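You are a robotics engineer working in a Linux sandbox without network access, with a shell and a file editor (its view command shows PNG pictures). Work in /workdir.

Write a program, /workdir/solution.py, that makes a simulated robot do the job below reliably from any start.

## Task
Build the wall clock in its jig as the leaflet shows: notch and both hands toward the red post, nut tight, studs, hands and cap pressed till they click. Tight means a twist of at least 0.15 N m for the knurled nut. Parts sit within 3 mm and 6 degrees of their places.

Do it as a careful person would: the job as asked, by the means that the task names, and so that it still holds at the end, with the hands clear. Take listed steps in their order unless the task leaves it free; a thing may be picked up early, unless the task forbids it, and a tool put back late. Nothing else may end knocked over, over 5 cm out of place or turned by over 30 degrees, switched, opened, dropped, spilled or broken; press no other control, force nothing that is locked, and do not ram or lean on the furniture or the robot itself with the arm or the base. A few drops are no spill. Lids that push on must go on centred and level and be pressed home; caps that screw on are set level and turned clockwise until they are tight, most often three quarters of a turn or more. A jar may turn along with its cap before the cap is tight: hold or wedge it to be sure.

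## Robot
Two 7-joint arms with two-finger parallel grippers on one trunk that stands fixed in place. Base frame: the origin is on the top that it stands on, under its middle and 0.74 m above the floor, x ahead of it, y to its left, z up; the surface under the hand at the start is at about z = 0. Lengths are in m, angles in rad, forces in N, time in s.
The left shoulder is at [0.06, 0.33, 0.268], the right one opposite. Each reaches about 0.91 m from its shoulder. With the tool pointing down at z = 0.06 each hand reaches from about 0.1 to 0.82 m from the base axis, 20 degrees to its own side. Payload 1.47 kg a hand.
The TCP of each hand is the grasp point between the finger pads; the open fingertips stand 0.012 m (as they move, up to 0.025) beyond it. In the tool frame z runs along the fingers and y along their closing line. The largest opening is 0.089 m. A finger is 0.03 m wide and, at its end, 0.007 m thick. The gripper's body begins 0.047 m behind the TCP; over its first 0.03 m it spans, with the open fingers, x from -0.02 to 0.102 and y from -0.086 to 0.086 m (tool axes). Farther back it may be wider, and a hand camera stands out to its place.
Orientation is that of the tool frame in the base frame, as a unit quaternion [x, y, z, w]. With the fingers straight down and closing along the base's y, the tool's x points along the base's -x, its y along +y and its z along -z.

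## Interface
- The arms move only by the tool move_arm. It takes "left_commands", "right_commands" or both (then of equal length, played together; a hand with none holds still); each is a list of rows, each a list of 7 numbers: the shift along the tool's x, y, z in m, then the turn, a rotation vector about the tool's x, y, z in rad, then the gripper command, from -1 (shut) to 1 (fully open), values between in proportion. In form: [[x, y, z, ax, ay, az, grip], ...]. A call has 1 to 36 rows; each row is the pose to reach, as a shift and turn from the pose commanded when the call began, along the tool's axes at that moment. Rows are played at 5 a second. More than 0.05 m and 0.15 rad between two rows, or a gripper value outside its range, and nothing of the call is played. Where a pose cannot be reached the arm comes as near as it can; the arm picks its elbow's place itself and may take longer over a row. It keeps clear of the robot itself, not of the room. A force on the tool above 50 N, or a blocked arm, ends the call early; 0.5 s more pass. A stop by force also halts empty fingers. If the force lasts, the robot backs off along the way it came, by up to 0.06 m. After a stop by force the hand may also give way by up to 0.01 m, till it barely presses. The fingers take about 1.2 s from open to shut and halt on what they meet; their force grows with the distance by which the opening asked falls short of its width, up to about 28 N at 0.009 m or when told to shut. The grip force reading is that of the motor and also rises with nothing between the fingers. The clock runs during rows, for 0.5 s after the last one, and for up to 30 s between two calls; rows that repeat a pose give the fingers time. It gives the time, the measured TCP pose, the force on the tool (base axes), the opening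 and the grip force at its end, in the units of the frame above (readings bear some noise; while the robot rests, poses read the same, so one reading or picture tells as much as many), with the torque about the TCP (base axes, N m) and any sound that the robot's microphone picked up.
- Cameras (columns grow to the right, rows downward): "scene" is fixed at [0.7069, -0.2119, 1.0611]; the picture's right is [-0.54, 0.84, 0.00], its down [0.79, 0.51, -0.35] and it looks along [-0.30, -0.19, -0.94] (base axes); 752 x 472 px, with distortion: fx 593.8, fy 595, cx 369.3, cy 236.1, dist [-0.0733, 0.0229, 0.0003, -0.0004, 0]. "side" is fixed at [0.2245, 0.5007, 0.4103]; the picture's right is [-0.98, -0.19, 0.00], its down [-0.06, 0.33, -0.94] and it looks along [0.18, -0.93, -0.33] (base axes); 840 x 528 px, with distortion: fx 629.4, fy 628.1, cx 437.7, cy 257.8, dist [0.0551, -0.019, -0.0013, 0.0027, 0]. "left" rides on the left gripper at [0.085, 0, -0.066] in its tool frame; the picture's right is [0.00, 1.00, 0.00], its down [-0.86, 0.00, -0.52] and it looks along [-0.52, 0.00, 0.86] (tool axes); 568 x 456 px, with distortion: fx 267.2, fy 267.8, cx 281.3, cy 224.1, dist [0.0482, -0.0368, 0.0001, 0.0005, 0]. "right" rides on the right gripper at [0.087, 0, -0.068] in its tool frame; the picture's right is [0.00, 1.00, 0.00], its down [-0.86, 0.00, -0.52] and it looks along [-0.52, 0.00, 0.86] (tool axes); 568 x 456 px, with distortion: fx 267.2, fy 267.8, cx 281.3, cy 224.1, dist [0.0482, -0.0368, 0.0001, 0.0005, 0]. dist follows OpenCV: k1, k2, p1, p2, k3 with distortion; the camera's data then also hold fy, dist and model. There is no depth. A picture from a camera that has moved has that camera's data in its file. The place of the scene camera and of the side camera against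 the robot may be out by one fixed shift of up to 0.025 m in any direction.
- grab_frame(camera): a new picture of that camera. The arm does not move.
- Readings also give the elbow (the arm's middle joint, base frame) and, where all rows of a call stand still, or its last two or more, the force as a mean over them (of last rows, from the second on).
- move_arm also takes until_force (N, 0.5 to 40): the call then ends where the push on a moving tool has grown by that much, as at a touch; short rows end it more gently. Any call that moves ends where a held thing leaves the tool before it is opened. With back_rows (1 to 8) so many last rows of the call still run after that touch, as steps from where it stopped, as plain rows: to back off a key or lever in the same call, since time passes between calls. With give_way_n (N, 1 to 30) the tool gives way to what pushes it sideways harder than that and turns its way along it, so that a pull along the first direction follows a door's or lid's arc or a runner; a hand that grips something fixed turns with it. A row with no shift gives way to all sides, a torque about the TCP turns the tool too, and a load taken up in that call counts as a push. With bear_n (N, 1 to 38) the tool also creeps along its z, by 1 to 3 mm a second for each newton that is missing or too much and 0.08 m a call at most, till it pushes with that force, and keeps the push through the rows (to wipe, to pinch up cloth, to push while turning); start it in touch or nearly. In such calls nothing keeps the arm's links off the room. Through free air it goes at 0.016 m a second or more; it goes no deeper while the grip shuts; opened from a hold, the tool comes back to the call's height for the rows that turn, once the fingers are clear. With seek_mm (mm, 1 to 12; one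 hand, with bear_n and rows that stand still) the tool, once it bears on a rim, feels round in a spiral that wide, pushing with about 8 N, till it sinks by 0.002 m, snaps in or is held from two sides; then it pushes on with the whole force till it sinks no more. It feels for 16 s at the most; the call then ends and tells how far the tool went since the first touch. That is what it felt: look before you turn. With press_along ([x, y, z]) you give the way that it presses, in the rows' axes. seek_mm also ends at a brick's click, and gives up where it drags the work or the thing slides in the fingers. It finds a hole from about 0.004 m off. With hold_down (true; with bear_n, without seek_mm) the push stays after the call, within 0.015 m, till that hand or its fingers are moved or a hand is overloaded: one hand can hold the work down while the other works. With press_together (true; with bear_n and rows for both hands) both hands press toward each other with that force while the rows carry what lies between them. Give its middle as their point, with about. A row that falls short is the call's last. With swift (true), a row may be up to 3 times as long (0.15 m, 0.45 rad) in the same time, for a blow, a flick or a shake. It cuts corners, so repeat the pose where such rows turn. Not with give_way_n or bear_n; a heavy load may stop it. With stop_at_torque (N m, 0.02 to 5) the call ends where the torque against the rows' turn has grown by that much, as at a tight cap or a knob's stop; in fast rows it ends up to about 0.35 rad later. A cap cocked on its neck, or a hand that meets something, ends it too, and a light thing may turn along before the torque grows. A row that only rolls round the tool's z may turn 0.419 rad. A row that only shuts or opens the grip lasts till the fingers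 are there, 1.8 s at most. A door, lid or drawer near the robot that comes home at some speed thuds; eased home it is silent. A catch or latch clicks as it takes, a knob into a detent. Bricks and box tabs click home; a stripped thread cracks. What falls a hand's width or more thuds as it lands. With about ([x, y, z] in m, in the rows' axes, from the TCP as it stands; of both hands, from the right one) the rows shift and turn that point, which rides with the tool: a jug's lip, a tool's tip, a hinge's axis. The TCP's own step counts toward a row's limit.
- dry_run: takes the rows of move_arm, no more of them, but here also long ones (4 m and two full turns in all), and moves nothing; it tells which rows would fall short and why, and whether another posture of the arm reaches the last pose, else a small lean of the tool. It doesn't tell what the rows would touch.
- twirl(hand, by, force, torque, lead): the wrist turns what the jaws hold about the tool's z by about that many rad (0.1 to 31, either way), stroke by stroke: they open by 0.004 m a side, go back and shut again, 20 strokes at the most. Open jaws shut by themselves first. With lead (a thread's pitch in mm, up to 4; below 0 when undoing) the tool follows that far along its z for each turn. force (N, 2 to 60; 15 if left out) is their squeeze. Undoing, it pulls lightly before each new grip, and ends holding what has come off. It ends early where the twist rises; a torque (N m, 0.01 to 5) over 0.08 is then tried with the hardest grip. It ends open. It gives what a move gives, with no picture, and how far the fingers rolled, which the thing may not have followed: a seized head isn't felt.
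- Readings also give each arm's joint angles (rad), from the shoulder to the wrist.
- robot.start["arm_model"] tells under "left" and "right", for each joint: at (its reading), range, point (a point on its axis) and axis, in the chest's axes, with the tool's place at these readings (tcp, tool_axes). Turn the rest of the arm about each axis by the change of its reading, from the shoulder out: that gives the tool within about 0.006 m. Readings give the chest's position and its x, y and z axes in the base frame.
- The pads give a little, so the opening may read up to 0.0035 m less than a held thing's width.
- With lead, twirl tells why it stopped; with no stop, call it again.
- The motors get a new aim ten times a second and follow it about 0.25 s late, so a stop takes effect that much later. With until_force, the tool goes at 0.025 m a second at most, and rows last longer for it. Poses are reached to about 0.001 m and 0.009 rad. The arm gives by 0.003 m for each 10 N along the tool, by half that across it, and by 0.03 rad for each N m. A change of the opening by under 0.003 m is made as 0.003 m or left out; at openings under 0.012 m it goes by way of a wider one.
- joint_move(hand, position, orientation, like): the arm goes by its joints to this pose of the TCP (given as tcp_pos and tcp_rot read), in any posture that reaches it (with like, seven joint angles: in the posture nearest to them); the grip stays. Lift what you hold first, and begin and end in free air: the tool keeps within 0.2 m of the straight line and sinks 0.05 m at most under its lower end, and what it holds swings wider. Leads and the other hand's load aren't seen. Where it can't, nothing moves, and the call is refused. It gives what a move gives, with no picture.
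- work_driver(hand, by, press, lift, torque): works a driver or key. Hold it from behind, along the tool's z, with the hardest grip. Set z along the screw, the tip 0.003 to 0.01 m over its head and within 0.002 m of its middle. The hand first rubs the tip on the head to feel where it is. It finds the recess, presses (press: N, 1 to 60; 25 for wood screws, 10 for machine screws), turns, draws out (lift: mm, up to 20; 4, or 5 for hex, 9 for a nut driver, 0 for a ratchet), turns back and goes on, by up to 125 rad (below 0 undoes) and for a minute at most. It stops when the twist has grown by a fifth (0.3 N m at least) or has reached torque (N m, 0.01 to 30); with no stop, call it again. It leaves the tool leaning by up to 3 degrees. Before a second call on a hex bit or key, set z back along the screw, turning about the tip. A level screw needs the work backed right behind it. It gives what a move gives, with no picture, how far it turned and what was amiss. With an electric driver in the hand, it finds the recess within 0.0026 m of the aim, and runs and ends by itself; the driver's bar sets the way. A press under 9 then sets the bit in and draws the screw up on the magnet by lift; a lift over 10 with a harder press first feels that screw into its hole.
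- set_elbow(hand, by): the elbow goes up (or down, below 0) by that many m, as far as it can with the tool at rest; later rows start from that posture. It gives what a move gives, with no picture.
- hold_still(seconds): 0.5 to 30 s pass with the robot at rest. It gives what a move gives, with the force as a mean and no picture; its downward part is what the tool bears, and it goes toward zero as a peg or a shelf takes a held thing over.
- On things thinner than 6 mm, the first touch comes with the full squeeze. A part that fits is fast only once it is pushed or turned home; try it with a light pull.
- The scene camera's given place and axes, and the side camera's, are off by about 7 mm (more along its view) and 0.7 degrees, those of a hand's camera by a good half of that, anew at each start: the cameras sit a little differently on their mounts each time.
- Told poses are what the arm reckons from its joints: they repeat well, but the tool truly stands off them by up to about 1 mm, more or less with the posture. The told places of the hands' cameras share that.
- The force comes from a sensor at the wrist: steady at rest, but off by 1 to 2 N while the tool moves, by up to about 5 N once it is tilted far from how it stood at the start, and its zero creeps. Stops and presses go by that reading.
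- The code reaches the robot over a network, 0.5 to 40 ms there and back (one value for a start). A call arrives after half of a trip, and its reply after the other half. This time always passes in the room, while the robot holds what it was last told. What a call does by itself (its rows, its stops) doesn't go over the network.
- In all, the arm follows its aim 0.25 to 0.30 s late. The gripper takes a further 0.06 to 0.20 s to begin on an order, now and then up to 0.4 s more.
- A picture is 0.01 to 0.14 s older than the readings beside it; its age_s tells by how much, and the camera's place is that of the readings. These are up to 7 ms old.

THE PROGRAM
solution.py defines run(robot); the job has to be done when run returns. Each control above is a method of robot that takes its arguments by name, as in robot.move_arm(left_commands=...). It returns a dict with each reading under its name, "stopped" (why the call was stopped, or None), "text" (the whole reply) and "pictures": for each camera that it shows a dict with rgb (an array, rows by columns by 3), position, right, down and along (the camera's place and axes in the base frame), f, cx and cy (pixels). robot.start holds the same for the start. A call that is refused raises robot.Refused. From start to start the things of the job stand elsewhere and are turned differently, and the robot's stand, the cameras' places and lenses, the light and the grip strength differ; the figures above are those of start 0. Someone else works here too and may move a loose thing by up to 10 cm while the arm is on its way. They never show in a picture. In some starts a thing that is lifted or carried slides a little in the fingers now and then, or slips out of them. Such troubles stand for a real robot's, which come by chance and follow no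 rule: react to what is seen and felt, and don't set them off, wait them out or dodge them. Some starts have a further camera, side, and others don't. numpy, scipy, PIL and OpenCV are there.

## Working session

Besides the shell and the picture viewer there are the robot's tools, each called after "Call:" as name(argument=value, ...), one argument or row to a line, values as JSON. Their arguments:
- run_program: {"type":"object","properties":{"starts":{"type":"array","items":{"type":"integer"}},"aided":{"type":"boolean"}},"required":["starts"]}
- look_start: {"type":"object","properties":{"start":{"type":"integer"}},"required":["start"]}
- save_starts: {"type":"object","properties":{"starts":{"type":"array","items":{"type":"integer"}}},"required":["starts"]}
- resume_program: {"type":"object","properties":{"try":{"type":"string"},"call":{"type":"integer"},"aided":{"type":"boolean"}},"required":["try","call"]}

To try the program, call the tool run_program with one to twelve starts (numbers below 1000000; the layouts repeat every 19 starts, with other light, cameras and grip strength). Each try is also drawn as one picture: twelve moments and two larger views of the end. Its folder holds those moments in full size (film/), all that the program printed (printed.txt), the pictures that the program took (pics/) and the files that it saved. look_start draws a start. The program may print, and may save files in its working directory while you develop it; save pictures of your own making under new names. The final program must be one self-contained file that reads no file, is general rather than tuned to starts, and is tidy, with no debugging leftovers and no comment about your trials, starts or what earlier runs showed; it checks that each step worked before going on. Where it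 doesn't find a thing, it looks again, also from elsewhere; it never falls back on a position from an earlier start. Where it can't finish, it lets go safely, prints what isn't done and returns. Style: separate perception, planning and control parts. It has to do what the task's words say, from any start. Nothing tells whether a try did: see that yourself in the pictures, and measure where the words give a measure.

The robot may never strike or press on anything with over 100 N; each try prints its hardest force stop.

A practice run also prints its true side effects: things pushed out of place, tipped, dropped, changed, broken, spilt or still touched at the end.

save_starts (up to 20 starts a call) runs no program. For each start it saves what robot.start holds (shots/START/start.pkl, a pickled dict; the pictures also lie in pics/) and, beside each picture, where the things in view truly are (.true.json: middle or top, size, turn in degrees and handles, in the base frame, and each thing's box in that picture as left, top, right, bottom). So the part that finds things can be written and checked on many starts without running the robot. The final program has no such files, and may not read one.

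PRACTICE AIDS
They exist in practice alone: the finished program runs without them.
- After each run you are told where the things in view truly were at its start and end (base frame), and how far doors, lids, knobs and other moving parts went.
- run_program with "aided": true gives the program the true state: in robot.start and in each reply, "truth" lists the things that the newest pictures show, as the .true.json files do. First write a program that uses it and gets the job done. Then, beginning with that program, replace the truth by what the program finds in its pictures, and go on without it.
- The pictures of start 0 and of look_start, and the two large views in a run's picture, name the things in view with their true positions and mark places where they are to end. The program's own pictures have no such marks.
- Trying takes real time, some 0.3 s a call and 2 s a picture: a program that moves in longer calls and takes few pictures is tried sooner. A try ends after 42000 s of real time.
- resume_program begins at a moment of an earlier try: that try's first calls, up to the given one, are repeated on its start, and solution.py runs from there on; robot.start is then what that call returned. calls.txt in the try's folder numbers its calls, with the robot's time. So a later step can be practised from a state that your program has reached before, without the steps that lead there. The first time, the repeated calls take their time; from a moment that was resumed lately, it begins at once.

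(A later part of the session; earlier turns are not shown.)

```bash
cd /workdir && ls && wc -l src/*.py
```

```text
dev
pics
runs
shots
solution.py
src
start0
view
   178 src/00_head.py
   185 src/10_models.py
   341 src/20_perception.py
   161 src/22_silhouettes.py
   192 src/24_search.py
   214 src/30_planning.py
   153 src/32_bench.py
   225 src/34_grasps.py
   184 src/40_control.py
   235 src/45_rig.py
   244 src/47_scout.py
   535 src/50_job.py
    43 src/60_debug.py
  2890 total
```

```bash
cd /workdir && cat src/50_job.py
```

```text
# ======================================================================================================================
# The job
# ======================================================================================================================

def find_jig(arms, pictures):
    """A first guess at the jig's pose. Where it doesn't show, the hands go up, turn and look again."""
    for attempt in range(5):
        found = []
        for camera, picture in pictures.items():
            view = View(picture, tool=arms[camera].pose if camera in arms else None)
            score, pose = search([view], JIG_MARKS, (-0.1, -0.85), (0.9, 0.85), np.arange(36) * np.pi / 18)[0]
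            found.append((score + 0.2 * (camera in arms and score > 0.6), pose, view))
        score, pose, view = max(found, key=lambda result: result[0])
        log('jig', score, pose[:2, 3], np.degrees(yaw_of(pose)))  #DBG
        if score > 0.6:
            return search([view], JIG_MARKS, (-0.02, -0.02), (0.02, 0.02), np.radians(np.arange(-9, 10)), pose, 0.002)[0][1]
        for arm in arms.values():
            outward = np.sign(arm.kinematics.shoulder[1])
            arm.move(turned(shifted(arm.aim, 0.03 * Z), arm.aim[:3, 3], 0.6 * outward * Z), until_force=8)
            arm.wait()
        pictures = {camera: arms["left"].picture(camera) for camera in pictures}
    raise Trouble("the jig was not found")


def park(idle, working, bench):
    """Takes the idle arm out of the way and enters it on the bench's map."""
    shoulder = idle.kinematics.shoulder
    centres, radii = working.kinematics.balls(working.posture, gripper_balls(FULL_OPENING)[-12:])
    bench.other_arm = [Ball(centre, radius + 0.02) for centre, radius in zip(centres[0], radii)]
    bench.other_arm.append(Box.spanning(bench.jig, (0.41, -2, 0), (1, 2, 2)))  # the jig's turn is not yet well known
    poses = [hand_down(shoulder * (1, 1, 0) + 0.21 * heading(yaw) + 0.55 * Z, yaw + np.pi + turn)
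             for yaw in np.radians(np.arange(-90, 91, 10)) for turn in (-0.8, 0.0, 0.8)]
    gaps = np.array([np.linalg.norm(pose[:3, 3] - place(bench.jig, (0, -0.25, 0.3))) for pose in poses])
    Rig(idle, bench).go([[pose] for pose in poses], 0.02, 3 * np.maximum(0.65 - gaps, 0))
    centres, radii = idle.kinematics.balls(idle.posture, np.array([(0, 0, z, 0.11) for z in (-0.05, -0.15, -0.25)]))
    bench.other_arm = [Ball(*ball) for ball in zip(centres[0], radii)] + [Column(shoulder, 0.1, 0, 0.37)]
    working.reply = idle.reply


class Job:
    """The steps of the leaflet. Each raises Trouble if it has not worked, and may then be tried again."""

    HOVER = SHAFT_TIP + 0.022  # height of a part's underside while it is lined up with the shaft
    TIGHT = 0.22  # N m

    def __init__(self, robot):
        self.robot = robot
        self.arm = self.bench = self.rig = self.scout = None
        self.entry = None  # the hole into which the level hand has last set a stud
        self.faults = []

    def steps(self):
        return [("finding the jig and the parts", self.get_bearings),
                ("making room", self.make_room),
                ("measuring the shaft", lambda: self.scout.sight_shaft(MOVEMENT_TOP + 0.003)),
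                ("the hanger", lambda: self.mount_flat(HANGER)),
                ("the rubber washer", lambda: self.mount_flat(RUBBER)),
                ("the clock face", self.mount_face),
                ("the brass washer", lambda: self.mount_flat(BRASS)),
                ("putting the nut on", lambda: self.lay_on(NUT)),
                ("tightening the nut", self.tighten_nut),
                *[(f"hour stud {number}", partial(self.mount_stud, number)) for number in range(1, 5)],
                ("the hour hand", lambda: self.mount_hand(HOUR)),
                ("the minute hand", lambda: self.mount_hand(MINUTE)),
                ("the cap", self.mount_cap)]

    # Preparing

    def get_bearings(self):
        """Finds the jig, picks the arm that works, calibrates its camera and finds the other things."""
        if self.arm is None:
            arms = {side: Arm(self.robot, side) for side in ("left", "right")}
            self.bench = bench = Bench(find_jig(arms, self.robot.start["pictures"]))
            self.arm, idle = sorted(arms.values(), key=lambda arm: np.linalg.norm(arm.kinematics.shoulder - bench.jig[:3, 3]))
            self.rig = Rig(self.arm, bench)
            self.scout = Scout(self.rig)
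            _watch_over(self)  #DBG
            park(idle, self.arm, bench)
            self.arm.set_opening(0.03)
        self.scout.take_stock(self.scout.calibrate())

    def make_room(self):
        """Moves the loose parts away that the hand would run into, or that the mounted face would cover."""
        bench = self.bench
        pinch = self.choose_pinch()
        passes = [(tool, Pinch.OPENING) for tool in pinch.chain(bench.face, bench.face_seat)]
        passes += [(grasp.tool, grasp.width + grasp.gap) for part, pose in bench.waiting.items()
                   for grasp in part_grasps(part, pose, bench.things(part))[:2]]
        bench.reserve(passes)
        tries = {}
        for _ in range(16):
            items = [item for item in bench.loose if bench.in_the_way(item) and tries.get(item, 0) < 2]
            if not items:
                return
            item = min(items, key=lambda item: tries.get(item, 0))
            tries[item] = tries.get(item, 0) + 1
            try:
                if self.still_there(item) and bench.in_the_way(item):
                    self.lay_aside(item)
            except Trouble as trouble:
                log('TROUBLE making room', trouble)  #DBG
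                self.recover()

    def choose_pinch(self):
        """The best way to take the face to the jig. If there is none, the face is first turned on its stand."""
        rig, bench = self.rig, self.bench

        def rate(chains):
            return rig.rate(chains, 0.002, Pinch.OPENING, bench.room() + bench.things(bench.face) + bench.other_arm)[0]

        pinches = [Pinch(angle, side) for angle in np.radians(np.arange(20, 341, 5)) for side in (1, -1)]
        pinches = [pinches[index] for index in np.flatnonzero(np.isfinite(rate([pinch.ending(bench.face_seat) for pinch in pinches])))]
        for _ in range(4):
            self.scout.measure_face()
            chains = [pinch.chain(bench.face, bench.face_seat) for pinch in pinches]
            costs = rate(chains)
            if np.isfinite(costs).any():
                costs += [2.0 * bench.crowding(chain, Pinch.OPENING) for chain in chains]
                log('pinch', np.degrees(pinches[np.argmin(costs)].angle), pinches[np.argmin(costs)].side, np.sort(costs)[:5])  #DBG
                return pinches[np.argmin(costs)]
            turns = np.radians([20, -20, 30, -30, 40, -40, 55, -55, 75, -75, 110, -110, 150, -150])
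            counts = np.array([np.isfinite(rate([pinch.chain(bench.face @ flat_pose(0, 0, turn), bench.face_seat)
                                                 for pinch in pinches])).sum() for turn in turns])
            log('turn', counts)  #DBG
            if not counts.any():
                break
            self.turn_face([np.clip(turns[index], -1, 1) for index in np.argsort(np.abs(turns) - counts) if counts[index]])
        raise Trouble("the arm cannot take the face by its rim")

    def turn_face(self, angles):
        """Turns the face on its stand, with a finger in its notch, by one of these angles; earlier ones are preferred."""
        arm, face = self.arm, self.bench.face
        arm.set_opening(0.05)
        ways = list(itertools.product(angles, (1, -1), (0, np.pi), (0.0, 0.3, -0.3)))
        chains = [[notch_hook(face, share * angle, height, *way) for share, height in ((0, 0.02), (0.5, 0.007), (1, 0.007))]
                  for angle, *way in ways]
        bias = np.array([0.3 * angles.index(angle) + 8 * abs(lean) for angle, _, _, lean in ways])
        angle, *way = ways[self.rig.reach(chains, "the notch of the face", margin=0.002, bias=bias)]
        arm.move(notch_hook(face, 0, 0.004, *way), until_force=5)
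        if arm.move(notch_hook(face, 0, -0.007, *way), stride=0.002, until_force=3):
            arm.play([notch_hook(face, share * angle, -0.007, *way) for share in np.linspace(0, 1, 18)[1:]])
        arm.shift(0.035 * Z)

    # Loose parts

    def still_there(self, item):
        """Measures a loose part; if it has gone, finds it again and tells that it had."""
        if self.scout.inspect(item):
            return True
        self.scout.lose(item)
        self.scout.look_for(item.body, item.centre)
        return False

    def take_item(self, item, grasps, margin):
        """Takes a loose part in the best of the grasps and tells whether the arm could reach any."""
        rig, bench = self.rig, self.bench
        approached = rig.approach(grasps, item, margin) if grasps else None
        if approached is None:
            return False
        grasp, views = approached
        pose, mismatch = relocate_item(views, item, rig.screens() + bench.neighbours(item)) or (item.pose, 0.0)
        log('relocate', mm((pose - item.pose)[:3, 3]), np.degrees(turn_of(pose @ inverse(item.pose))), mismatch)  #DBG
        _tell(rig, item.body, pose)  #DBG
        if mismatch > 1.5 * MISMATCH_LIMIT:
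            raise Trouble(f"the {item.body.name} has moved")
        try:
            rig.take(grasp.following(item.pose, pose), item.body, pose)
        finally:
            if rig.has_taken:
                bench.loose.remove(item)
        return True

    def lay_aside(self, item):
        """Puts a loose part down at an open spot, in the way in which it has to be taken to be mounted."""
        rig, bench = self.rig, self.bench
        solids = bench.obstacles(item) + self.arm.planner.no_hand_zone
        if not any(self.take_item(item, shifting_grasps(item, bench.level_under(item), gap, solids), 0.0) for gap in (0.008, 0.004, 0.002)):
            raise Trouble(f"the fingers cannot get at a {item.body.name}")
        self.put_away()

    def put_away(self):
        rig, bench, body = self.rig, self.bench, self.rig.load.thing
        rig.rise(0.06)
        spots = bench.free_spots(rig.load_pose[:3, 3], self.arm.kinematics.shoulder)[:40:4]
        options = [(flat_pose(*spot[:2], yaw) @ tool, rank + 0.1 * order) for order, spot in enumerate(spots) for yaw in ALL_ROUND[::2]
                   for rank, tool in enumerate(setting_down(body, rig.load.held))]
        pose = rig.set_down([tool for tool, _ in options], bias=np.array([bias for _, bias in options]))
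        bench.loose.append(Item(body, pose))

    def fetch(self, body):
        """Gets a loose part into the hand, in a grasp in which it can be mounted."""
        bench = self.bench
        for _ in range(5):
            if not any(item.body is body for item in bench.loose):
                self.scout.look_for(body)
            item = max((item for item in bench.loose if item.body is body), key=lambda item: -item.attempts + bench.elbow_room(item))
            item.attempts += 1
            if not self.still_there(item):
                continue
            if self.take_item(item, mounting_grasps(item, bench.level_under(item)), 0.002):
                self.rig.rise(0.06)
                return
            self.lay_aside(item)
        raise Trouble(f"no {body.name} could be taken")

    # Parts that go on the shaft

    def take_part(self, part):
        """Gets a flat part into the hand from where it waits."""
        rig, bench = self.rig, self.bench
        if part not in bench.waiting:
            raise Trouble(f"the {part.name} is lost")
        guess = bench.waiting[part]
        grasps = part_grasps(part, guess, bench.obstacles(part))
        later = [min(rig.rate(self.shaft_chains(part, inverse(grasp.tool) @ guess)[::3], 0.0, grasp.width)[0]) for grasp in grasps[:14]]
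        approached = rig.approach(grasps[:14], part, -0.001, np.array(later))
        if approached is None:
            raise Trouble(f"the arm found no way to the {part.name}")
        grasp, views = approached
        pose, support = fit_outline(views, part_outline(part), guess, (), (0.003, 0.003, 0.001, 1e-6, 1e-6, 0.04 if part.blade else 1e-6), 7)
        log('part', part.name, mm(place(inverse(guess), pose[:3, 3])), np.degrees(yaw_of(inverse(guess) @ pose)), support, 'lean', np.degrees(np.arccos(-grasp.tool[2, 2])))  #DBG
        _tell(rig, part, pose)  #DBG
        if support < 0.5:
            rig.rise(0.1)
            self.scout.enter_board(self.scout.survey())
            raise Trouble(f"the {part.name} is not in its place on the board")
        if bench.dial is None:
            self.scout.align_scene_camera()
        try:
            rig.take(grasp.following(guess, pose), part, pose, squeeze=0.0185 if part is RUBBER else 0.0)
        finally:
            if rig.has_taken:
                del bench.waiting[part]
        rig.rise(0.07)

    def shaft_chains(self, part, held):
        """The ways for the tool to bring a part, held like this, down over the shaft."""
        return [[self.bench.shaft @ flat_pose(0, 0, turn, z) @ inverse(held) for z in (self.HOVER, SHAFT_TIP + 0.008)]
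                for turn in ([0.0] if part.blade else ALL_ROUND)]

    def thread(self, part):
        """Lowers the part in the hand over the shaft, and gives the wrist's reading from before it touched."""
        rig, bench = self.rig, self.bench
        turn = ALL_ROUND[rig.reach(self.shaft_chains(part, rig.load.held), "the shaft", margin=0.002)]
        rig.view('held'); _tell(rig, part, rig.load_pose)  #DBG
        search = HoleSearch(shaft_barriers(part.hole, part.seat), (0.0005, 0.0005, 0.0))
        self.arm.wait(0.5)
        unloaded = self.arm.wrench
        rig.insert(bench.shaft @ flat_pose(0, 0, turn, part.seat), search, SHAFT_TIP + 0.003, seek=part is not HANGER)
        return unloaded

    def aim_hand(self):
        """Turns the clock hand in the fingers about the shaft until it is seen to point straight; tells whether it does."""
        rig, arm = self.rig, self.arm
        for _ in range(3):
            if not self.scout.sight_held_hand():
                return False
            skew = yaw_of(inverse(self.bench.shaft) @ rig.load_pose)
            if abs(skew) < np.radians(1.5):
                return True
            arm.move(turned(arm.aim, rig.load_pose[:3, 3], -skew * Z), swing=0.04, rest=1)
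        return False

    def lay_on(self, part):
        """Brings a part onto the shaft, unless it is there already."""
        if part not in self.bench.stack:
            if part in BODIES:
                self.fetch(BODIES[part])
            else:
                self.take_part(part)
            unloaded = self.thread(part)
            if part in (HOUR, MINUTE) and self.aim_hand():
                self.arm.press(unloaded, 0.0035)
            self.rig.release(0.012 if part is NUT else 0.006)
            self.bench.stack.append(part)

    def check_on_shaft(self, part):
        """Makes sure by sight that a part lies on its seat, and tells by how much it is turned there."""
        self.rig.rise(SHAFT_TIP + 0.015)
        error, support = self.scout.measure_seated(part)
        if support < 0.3 or np.linalg.norm(error[:2, 3]) > 0.003:
            raise Trouble(f"the {part.name} does not lie on its seat")
        return yaw_of(error)

    def mount_flat(self, part):
        self.lay_on(part)
        if abs(self.straighten(part, np.radians(2.5))) > SKEW_LIMIT:
            raise Trouble(f"the {part.name} does not point to the red post")

    def straighten(self, part, wanted):
        """Turns a part that lies loose on the shaft toward the red post, and tells by how much it is still off."""
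        for _ in range(3):
            error = self.check_on_shaft(part)
            if abs(error) < wanted:
                return error
            self.turn_on_shaft(part, error)
        return self.check_on_shaft(part)

    def turn_on_shaft(self, part, error):
        """Takes hold of a part that lies askew on its seat, and turns it straight."""
        rig, arm, seat = self.rig, self.arm, self.bench.seat(part)
        hub = make_pose((part.grips[0], 0, max(part.tips, 0.0) + 0.002))
        ways = [[seat @ flat_pose(0, 0, turn) @ hub @ fingers_at(np.zeros(3), yaw) for turn in (error, 0.0)] for yaw in (0, np.pi)]
        arm.set_opening(2 * part.radius + 0.008)
        askew, straight = ways[rig.reach([[shifted(way[0], 0.05 * Z)] for way in ways], f"the {part.name}")]
        arm.settle(shifted(askew, 0.025 * Z), 0.005 * Z, 0.0004)
        arm.touch(-0.025 * Z, stride=0.002)
        arm.set_opening(0)
        arm.move(shifted(straight, (arm.aim - askew)[2, 3] * Z), swing=0.05, about=place(inverse(askew), seat[:3, 3]), stop_at_torque=0.15)
        arm.set_opening(2 * part.radius + 0.006)

    def mount_face(self):
        rig, arm, bench = self.rig, self.arm, self.bench
        pinch = self.choose_pinch()
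        self.scout.align_scene_camera()
        face, seat = bench.face, bench.face_seat
        arm.set_opening(Pinch.OPENING)
        chain = pinch.chain(face, seat)
        rig.reach([chain], "the rim of the face", margin=0.002, solids=bench.obstacles(face))
        arm.move(pinch.scoop(face, 0), stride=0.003, until_force=4)
        if np.linalg.norm((arm.pose - pinch.scoop(face, 0))[:3, 3]) > 0.005:
            arm.move(chain[0])
            raise Trouble("the fingers ran into the rim of the face")
        arm.play([pinch.scoop(face, share) for share in np.linspace(0, 1, 13)[1:]])
        arm.set_opening(0)
        arm.wait(0.5)
        if not 0.002 < arm.opening < 0.008:
            arm.set_opening(Pinch.OPENING)
            arm.play([pinch.scoop(face, share) for share in np.linspace(1, 0, 13)[1:]])
            arm.move(chain[0])
            raise Trouble("the fingers missed the rim of the face")
        arm.lost_load = False
        rig.load = Load(FACE, inverse(pinch.tool(np.eye(4))) @ make_pose(-FACE_THICKNESS * Z), arm.opening, arm.pose)
        arm.move(chain[3], stride=0.012, swing=0.04)
        rig.check_load()
        arm.move(chain[5], stride=0.02, swing=0.06, about=rig.load.held[:3, 3])
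        rig.check_load()
        self.scout.sight_held_face()
        barriers = shaft_barriers(FACE.hole, FACE.seat) + [(RED_POST_TOP + 0.001, RED_POST[0], NOTCH_HALF_WIDTH - RED_POST_RADIUS)]
        rig.insert(seat, HoleSearch(barriers, (0.0008, 0.0008, 0.006)), SHAFT_TIP + 0.004, force=1.5, tries=16)
        rig.release()
        arm.move(arm.aim @ make_pose(-0.026 * Z), stride=0.005)
        arm.shift(0.07 * Z)
        bench.face, bench.reserved, bench.dial = None, [], shifted(seat, FACE_THICKNESS * Z)
        self.check_face()

    def check_face(self):
        bench = self.bench
        dial, support = self.scout.measure_dial(self.rig.look_twice(bench.jig[:3, 3] + 0.11 * Z, 0.18, (1.3, 1.1), name='dial'))
        _tell(self.rig, 'face', dial)  #DBG
        error = inverse(shifted(bench.face_seat, FACE_THICKNESS * Z)) @ dial
        if support < 0.5 or np.linalg.norm(error[:3, 3]) > 0.0035 or np.linalg.norm(turn_of(error)) > 0.05:
            raise Trouble("the face does not lie on its seat")
        bench.dial = flat_pose(*dial[:2, 3], yaw_of(dial), bench.dial[2, 3])

    def straddle_nut(self):
        """Brings the open fingers round the nut, just above the face; twirling lets the hand drift."""
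        arm, point = self.arm, self.bench.shaft[:3, 3] + (self.bench.dial[2, 3] + 0.003) * Z
        if arm.opening < NUT_BODY.width + 0.008:
            arm.set_opening(NUT_BODY.width + 0.012)
        tool = fingers_at(point, yaw_of(arm.pose))
        if np.linalg.norm((arm.pose - tool)[:3, 3]) > 0.01:
            tools = [fingers_at(point, yaw) for yaw in ALL_ROUND]
            tool = tools[self.rig.reach([[shifted(tool, 0.04 * Z), shifted(tool, 0.002 * Z)] for tool in tools], "the nut", margin=0.001)]
        arm.move(tool, until_force=5)

    def tighten_nut(self):
        """Runs the nut down until the twist rises, and tries it once more with the wrist."""
        arm = self.arm
        for _ in range(12):
            self.straddle_nut()
            arm.call("twirl", None, hand=arm.side, by=9, torque=self.TIGHT)
            if arm.reply["stopped"] and "twist" in arm.reply["stopped"]:
                arm.set_opening(0)
                arm.wait(0.5)
                gripped, before = abs(arm.opening - NUT_BODY.width) < 0.004, arm.pose
                stopped = arm.play(arm.line(arm.aim @ make_pose(turn=0.25 * Z), swing=0.015), stop_at_torque=0.19)["stopped"]
                log('nut check', gripped, stopped, np.degrees(turn_of(inverse(before) @ arm.pose)), arm.reading('wrist_torque'))  #DBG
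                arm.set_opening(NUT_BODY.width + 0.01)
                if gripped and stopped:
                    self.check_on_shaft(NUT)
                    self.check_face()
                    return
        raise Trouble("the nut did not get tight")

    def mount_hand(self, part):
        """A hand is pressed home while the fingers keep it straight; if it slides in them, it is pressed from above."""
        self.lay_on(part)
        if not self.has_clicked:
            self.straighten(part, np.radians(1.5))
            self.press_on_shaft(part, 0.008)
        if abs(self.check_on_shaft(part)) > SKEW_LIMIT:
            self.faults.append(f"the {part.name} does not point to the red post")

    def mount_cap(self):
        self.lay_on(CAP)
        self.check_on_shaft(CAP)
        self.press_on_shaft(CAP, 0.0)
        self.check_on_shaft(CAP)

    def press_on_shaft(self, part, opening):
        top = self.bench.shaft[:3, 3] + (part.seat + part.height + 0.001) * Z
        tools = [hand_down(top + fingertip(opening) * Z, yaw) for yaw in yaw_of(self.arm.aim) + ALL_ROUND]
        self.click(f"the {part.name}", tools, opening, top)

    @property
    def has_clicked(self):
        """Whether a click has been heard since the latest part was taken."""
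        return self.arm.snaps > self.rig.snaps_at_take

    def click(self, name, tools, opening, point, share=0.0):
        """Presses a part until it clicks, unless it has clicked on its way in."""
        if not any(self.has_clicked or self.rig.press_home(tools, opening, point, more * share) for more in (1.0, 1.2, 1.35)):
            self.faults.append(f"{name} did not click")
            log('UNCLICKED', name)  #DBG

    # Studs. They lie on their sides, so a level hand sets them in; it reaches only some holes, and a hand
    # from above takes them on from there.

    def mount_stud(self, count):
        """Gets the studs in the face up to this count."""
        bench = self.bench
        if len(bench.studs) < count:
            self.enter_stud()
        if bench.studs[-1] == self.entry and count < 4:
            self.move_stud()
        self.press_stud(bench.studs[-1])
        self.rig.view('pressed'); _tell(self.rig, STUD_BODY, bench.hole(bench.studs[-1]))  #DBG

    def enter_stud(self):
        """Sets a loose stud into the open hole that a level hand reaches best."""
        rig, bench = self.rig, self.bench
        self.fetch(STUD_BODY)
        held = rig.load.held
        rig.load.held = held @ flat_pose(0, 0, np.pi * (held[2, 0] > 0))
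        rig.view('held'); _tell(rig, STUD_BODY, rig.load_pose)  #DBG
        ways = list(itertools.product(bench.open_holes, np.radians(np.arange(-72, 73, 12))))
        chains = [[bench.hole(*way) @ make_pose((back, 0, height)) @ inverse(rig.load.held)
                   for back, height in ((0.03, 0.022), (0, 0.02), (0, 0.004))] for way in ways]
        self.entry, turn = ways[rig.reach(chains, "a hole for a stud", margin=0.001)]
        dial, support = self.scout.measure_dial([rig.view('aim')])
        _tell(rig, STUD_BODY, rig.load_pose)  #DBG
        shift = place(dial, STUD_HOLES[self.entry]) - bench.hole(self.entry)[:3, 3] if support > 0.5 else np.zeros(3)
        self.arm.move(shifted(bench.hole(self.entry, turn), 0.017 * Z) @ inverse(rig.load.held))
        self.set_stud(self.entry, shifted(bench.hole(self.entry, turn), shift), 0.0006)

    def press_stud(self, index):
        """The studs lie beyond the posts that bear the face, so one finger holds the face down while the other presses."""
        height, span = STUD_BODY.height + 0.0008, FULL_OPENING + FINGER_THICKNESS
        top = self.bench.hole(index) @ make_pose(height * Z)
        chords = [top @ flat_pose(0, 0, skew) @ make_pose(turn=-height / span * Y) for skew in (-0.44, 0.44)]
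        tools = [chord @ hand_down((-FULL_OPENING / 2 - 0.001, 0, fingertip(FULL_OPENING)), side * np.pi / 2)
                 for chord in chords for side in (1, -1)]
        self.click(f"the stud at {3 * (4 - index)} o'clock", tools, FULL_OPENING, top[:3, 3], 0.52)

    def set_stud(self, index, seat, spread):
        search = HoleSearch([(seat[2, 3] + STUD_PIN, 0.0, 0.0008)], (spread, spread, 0.0))
        self.rig.insert(seat, search, seat[2, 3] + STUD_PIN + 0.003)
        self.rig.release()
        self.bench.studs.append(index)
        self.arm.shift(0.03 * Z)
        if not self.scout.sees_stud(index):
            self.bench.studs.pop()
            self.rig.dropped = STUD_BODY, seat[:3, 3]
            raise Trouble("a stud did not stay in its hole")

    def move_stud(self):
        """Takes the latest stud from above out of its hole and sets it into another."""
        rig, arm, bench = self.rig, self.arm, self.bench
        source, target = bench.studs[-1], bench.open_holes[0]
        pose, way = shifted(bench.hole(source), 0.001 * Z), (bench.hole(target) - bench.hole(source))[:3, 3]
        grasps = [Grasp(fingers_at(pose[:3, 3] + 0.002 * Z, yaw), STUD_BODY.width, 0.012, spare=None) for yaw in ALL_ROUND + yaw_of(pose)]
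        arm.set_opening(grasps[0].width + grasps[0].gap)
        chains = [[grasp.back(0.04), shifted(grasp.back(0.045), way), shifted(grasp.back(0.001), way)] for grasp in grasps]
        grasp = grasps[rig.reach(chains, "a stud in the face", margin=0.001)]
        rig.view('station'); _tell(rig, STUD_BODY, pose)  #DBG
        try:
            rig.take(grasp, STUD_BODY, pose)
        finally:
            if rig.has_taken:
                bench.studs.pop()
        rig.rise(SHAFT_TIP + 0.016)
        arm.shift(way)
        rig.check_load()
        self.set_stud(target, shifted(pose, way - 0.001 * Z), 0.0004)

    # The whole

    def recover(self):
        """After a step has failed: puts down what the hand holds, and lifts the hand clear."""
        rig = self.rig
        if rig is None:
            return
        rig.rise(SHAFT_TIP + 0.025)
        if rig.dropped is not None:
            (thing, point), rig.dropped = rig.dropped, None
            log('DROPPED', thing.name, 'at', mm(place(inverse(self.bench.jig), point)))  #DBG
            self.arm.wait(2); self.arm.set_opening(0.03); rig.look_twice(point * (1, 1, 0) + 0.04 * Z, 0.24, (1.35, 1.1), name='dropped'); _tell(rig, thing, make_pose(point))  #DBG
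            if isinstance(thing, Body):
                self.scout.missing.append(thing)
                self.scout.look_for(thing, point)
        if rig.load is not None and isinstance(rig.load.thing, Body):
            self.put_away()
        elif rig.load is not None:
            part, origin = rig.load.thing, rig.load.origin
            self.bench.waiting[part] = rig.set_down([origin])
        rig.rise(SHAFT_TIP + 0.025)

    def build(self):
        """Does the steps in turn, and tells what is not done."""
        steps = self.steps()
        for number, (name, step) in enumerate(steps):
            if number < _LOG.get('from', 0): continue  #DBG
            _save(self, number, name)  #DBG
            for attempt in range(4):
                try:
                    step()
                    break
                except Exception as trouble:  # whatever went wrong, the hand has to let go safely
                    log('TROUBLE', name, trouble, '' if isinstance(trouble, Trouble) else traceback.format_exc())  #DBG
                    if _LOG.get('strict'): raise  #DBG
                    with suppress(Trouble, self.robot.Refused):
                        self.recover()
                    if attempt == 2 and number > 0 and name != 'the clock face': log('SKIPPED', name); print('SKIPPED', name, trouble); break  #DBG
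                    if attempt == 3:
                        return self.faults + [f"{name}: {trouble}"] + [later for later, _ in steps[number + 1:]]
        self.rig.rise(0.2)
        return self.faults


def run(robot):
    for shortfall in Job(robot).build():
        print("Not done:", shortfall)
```

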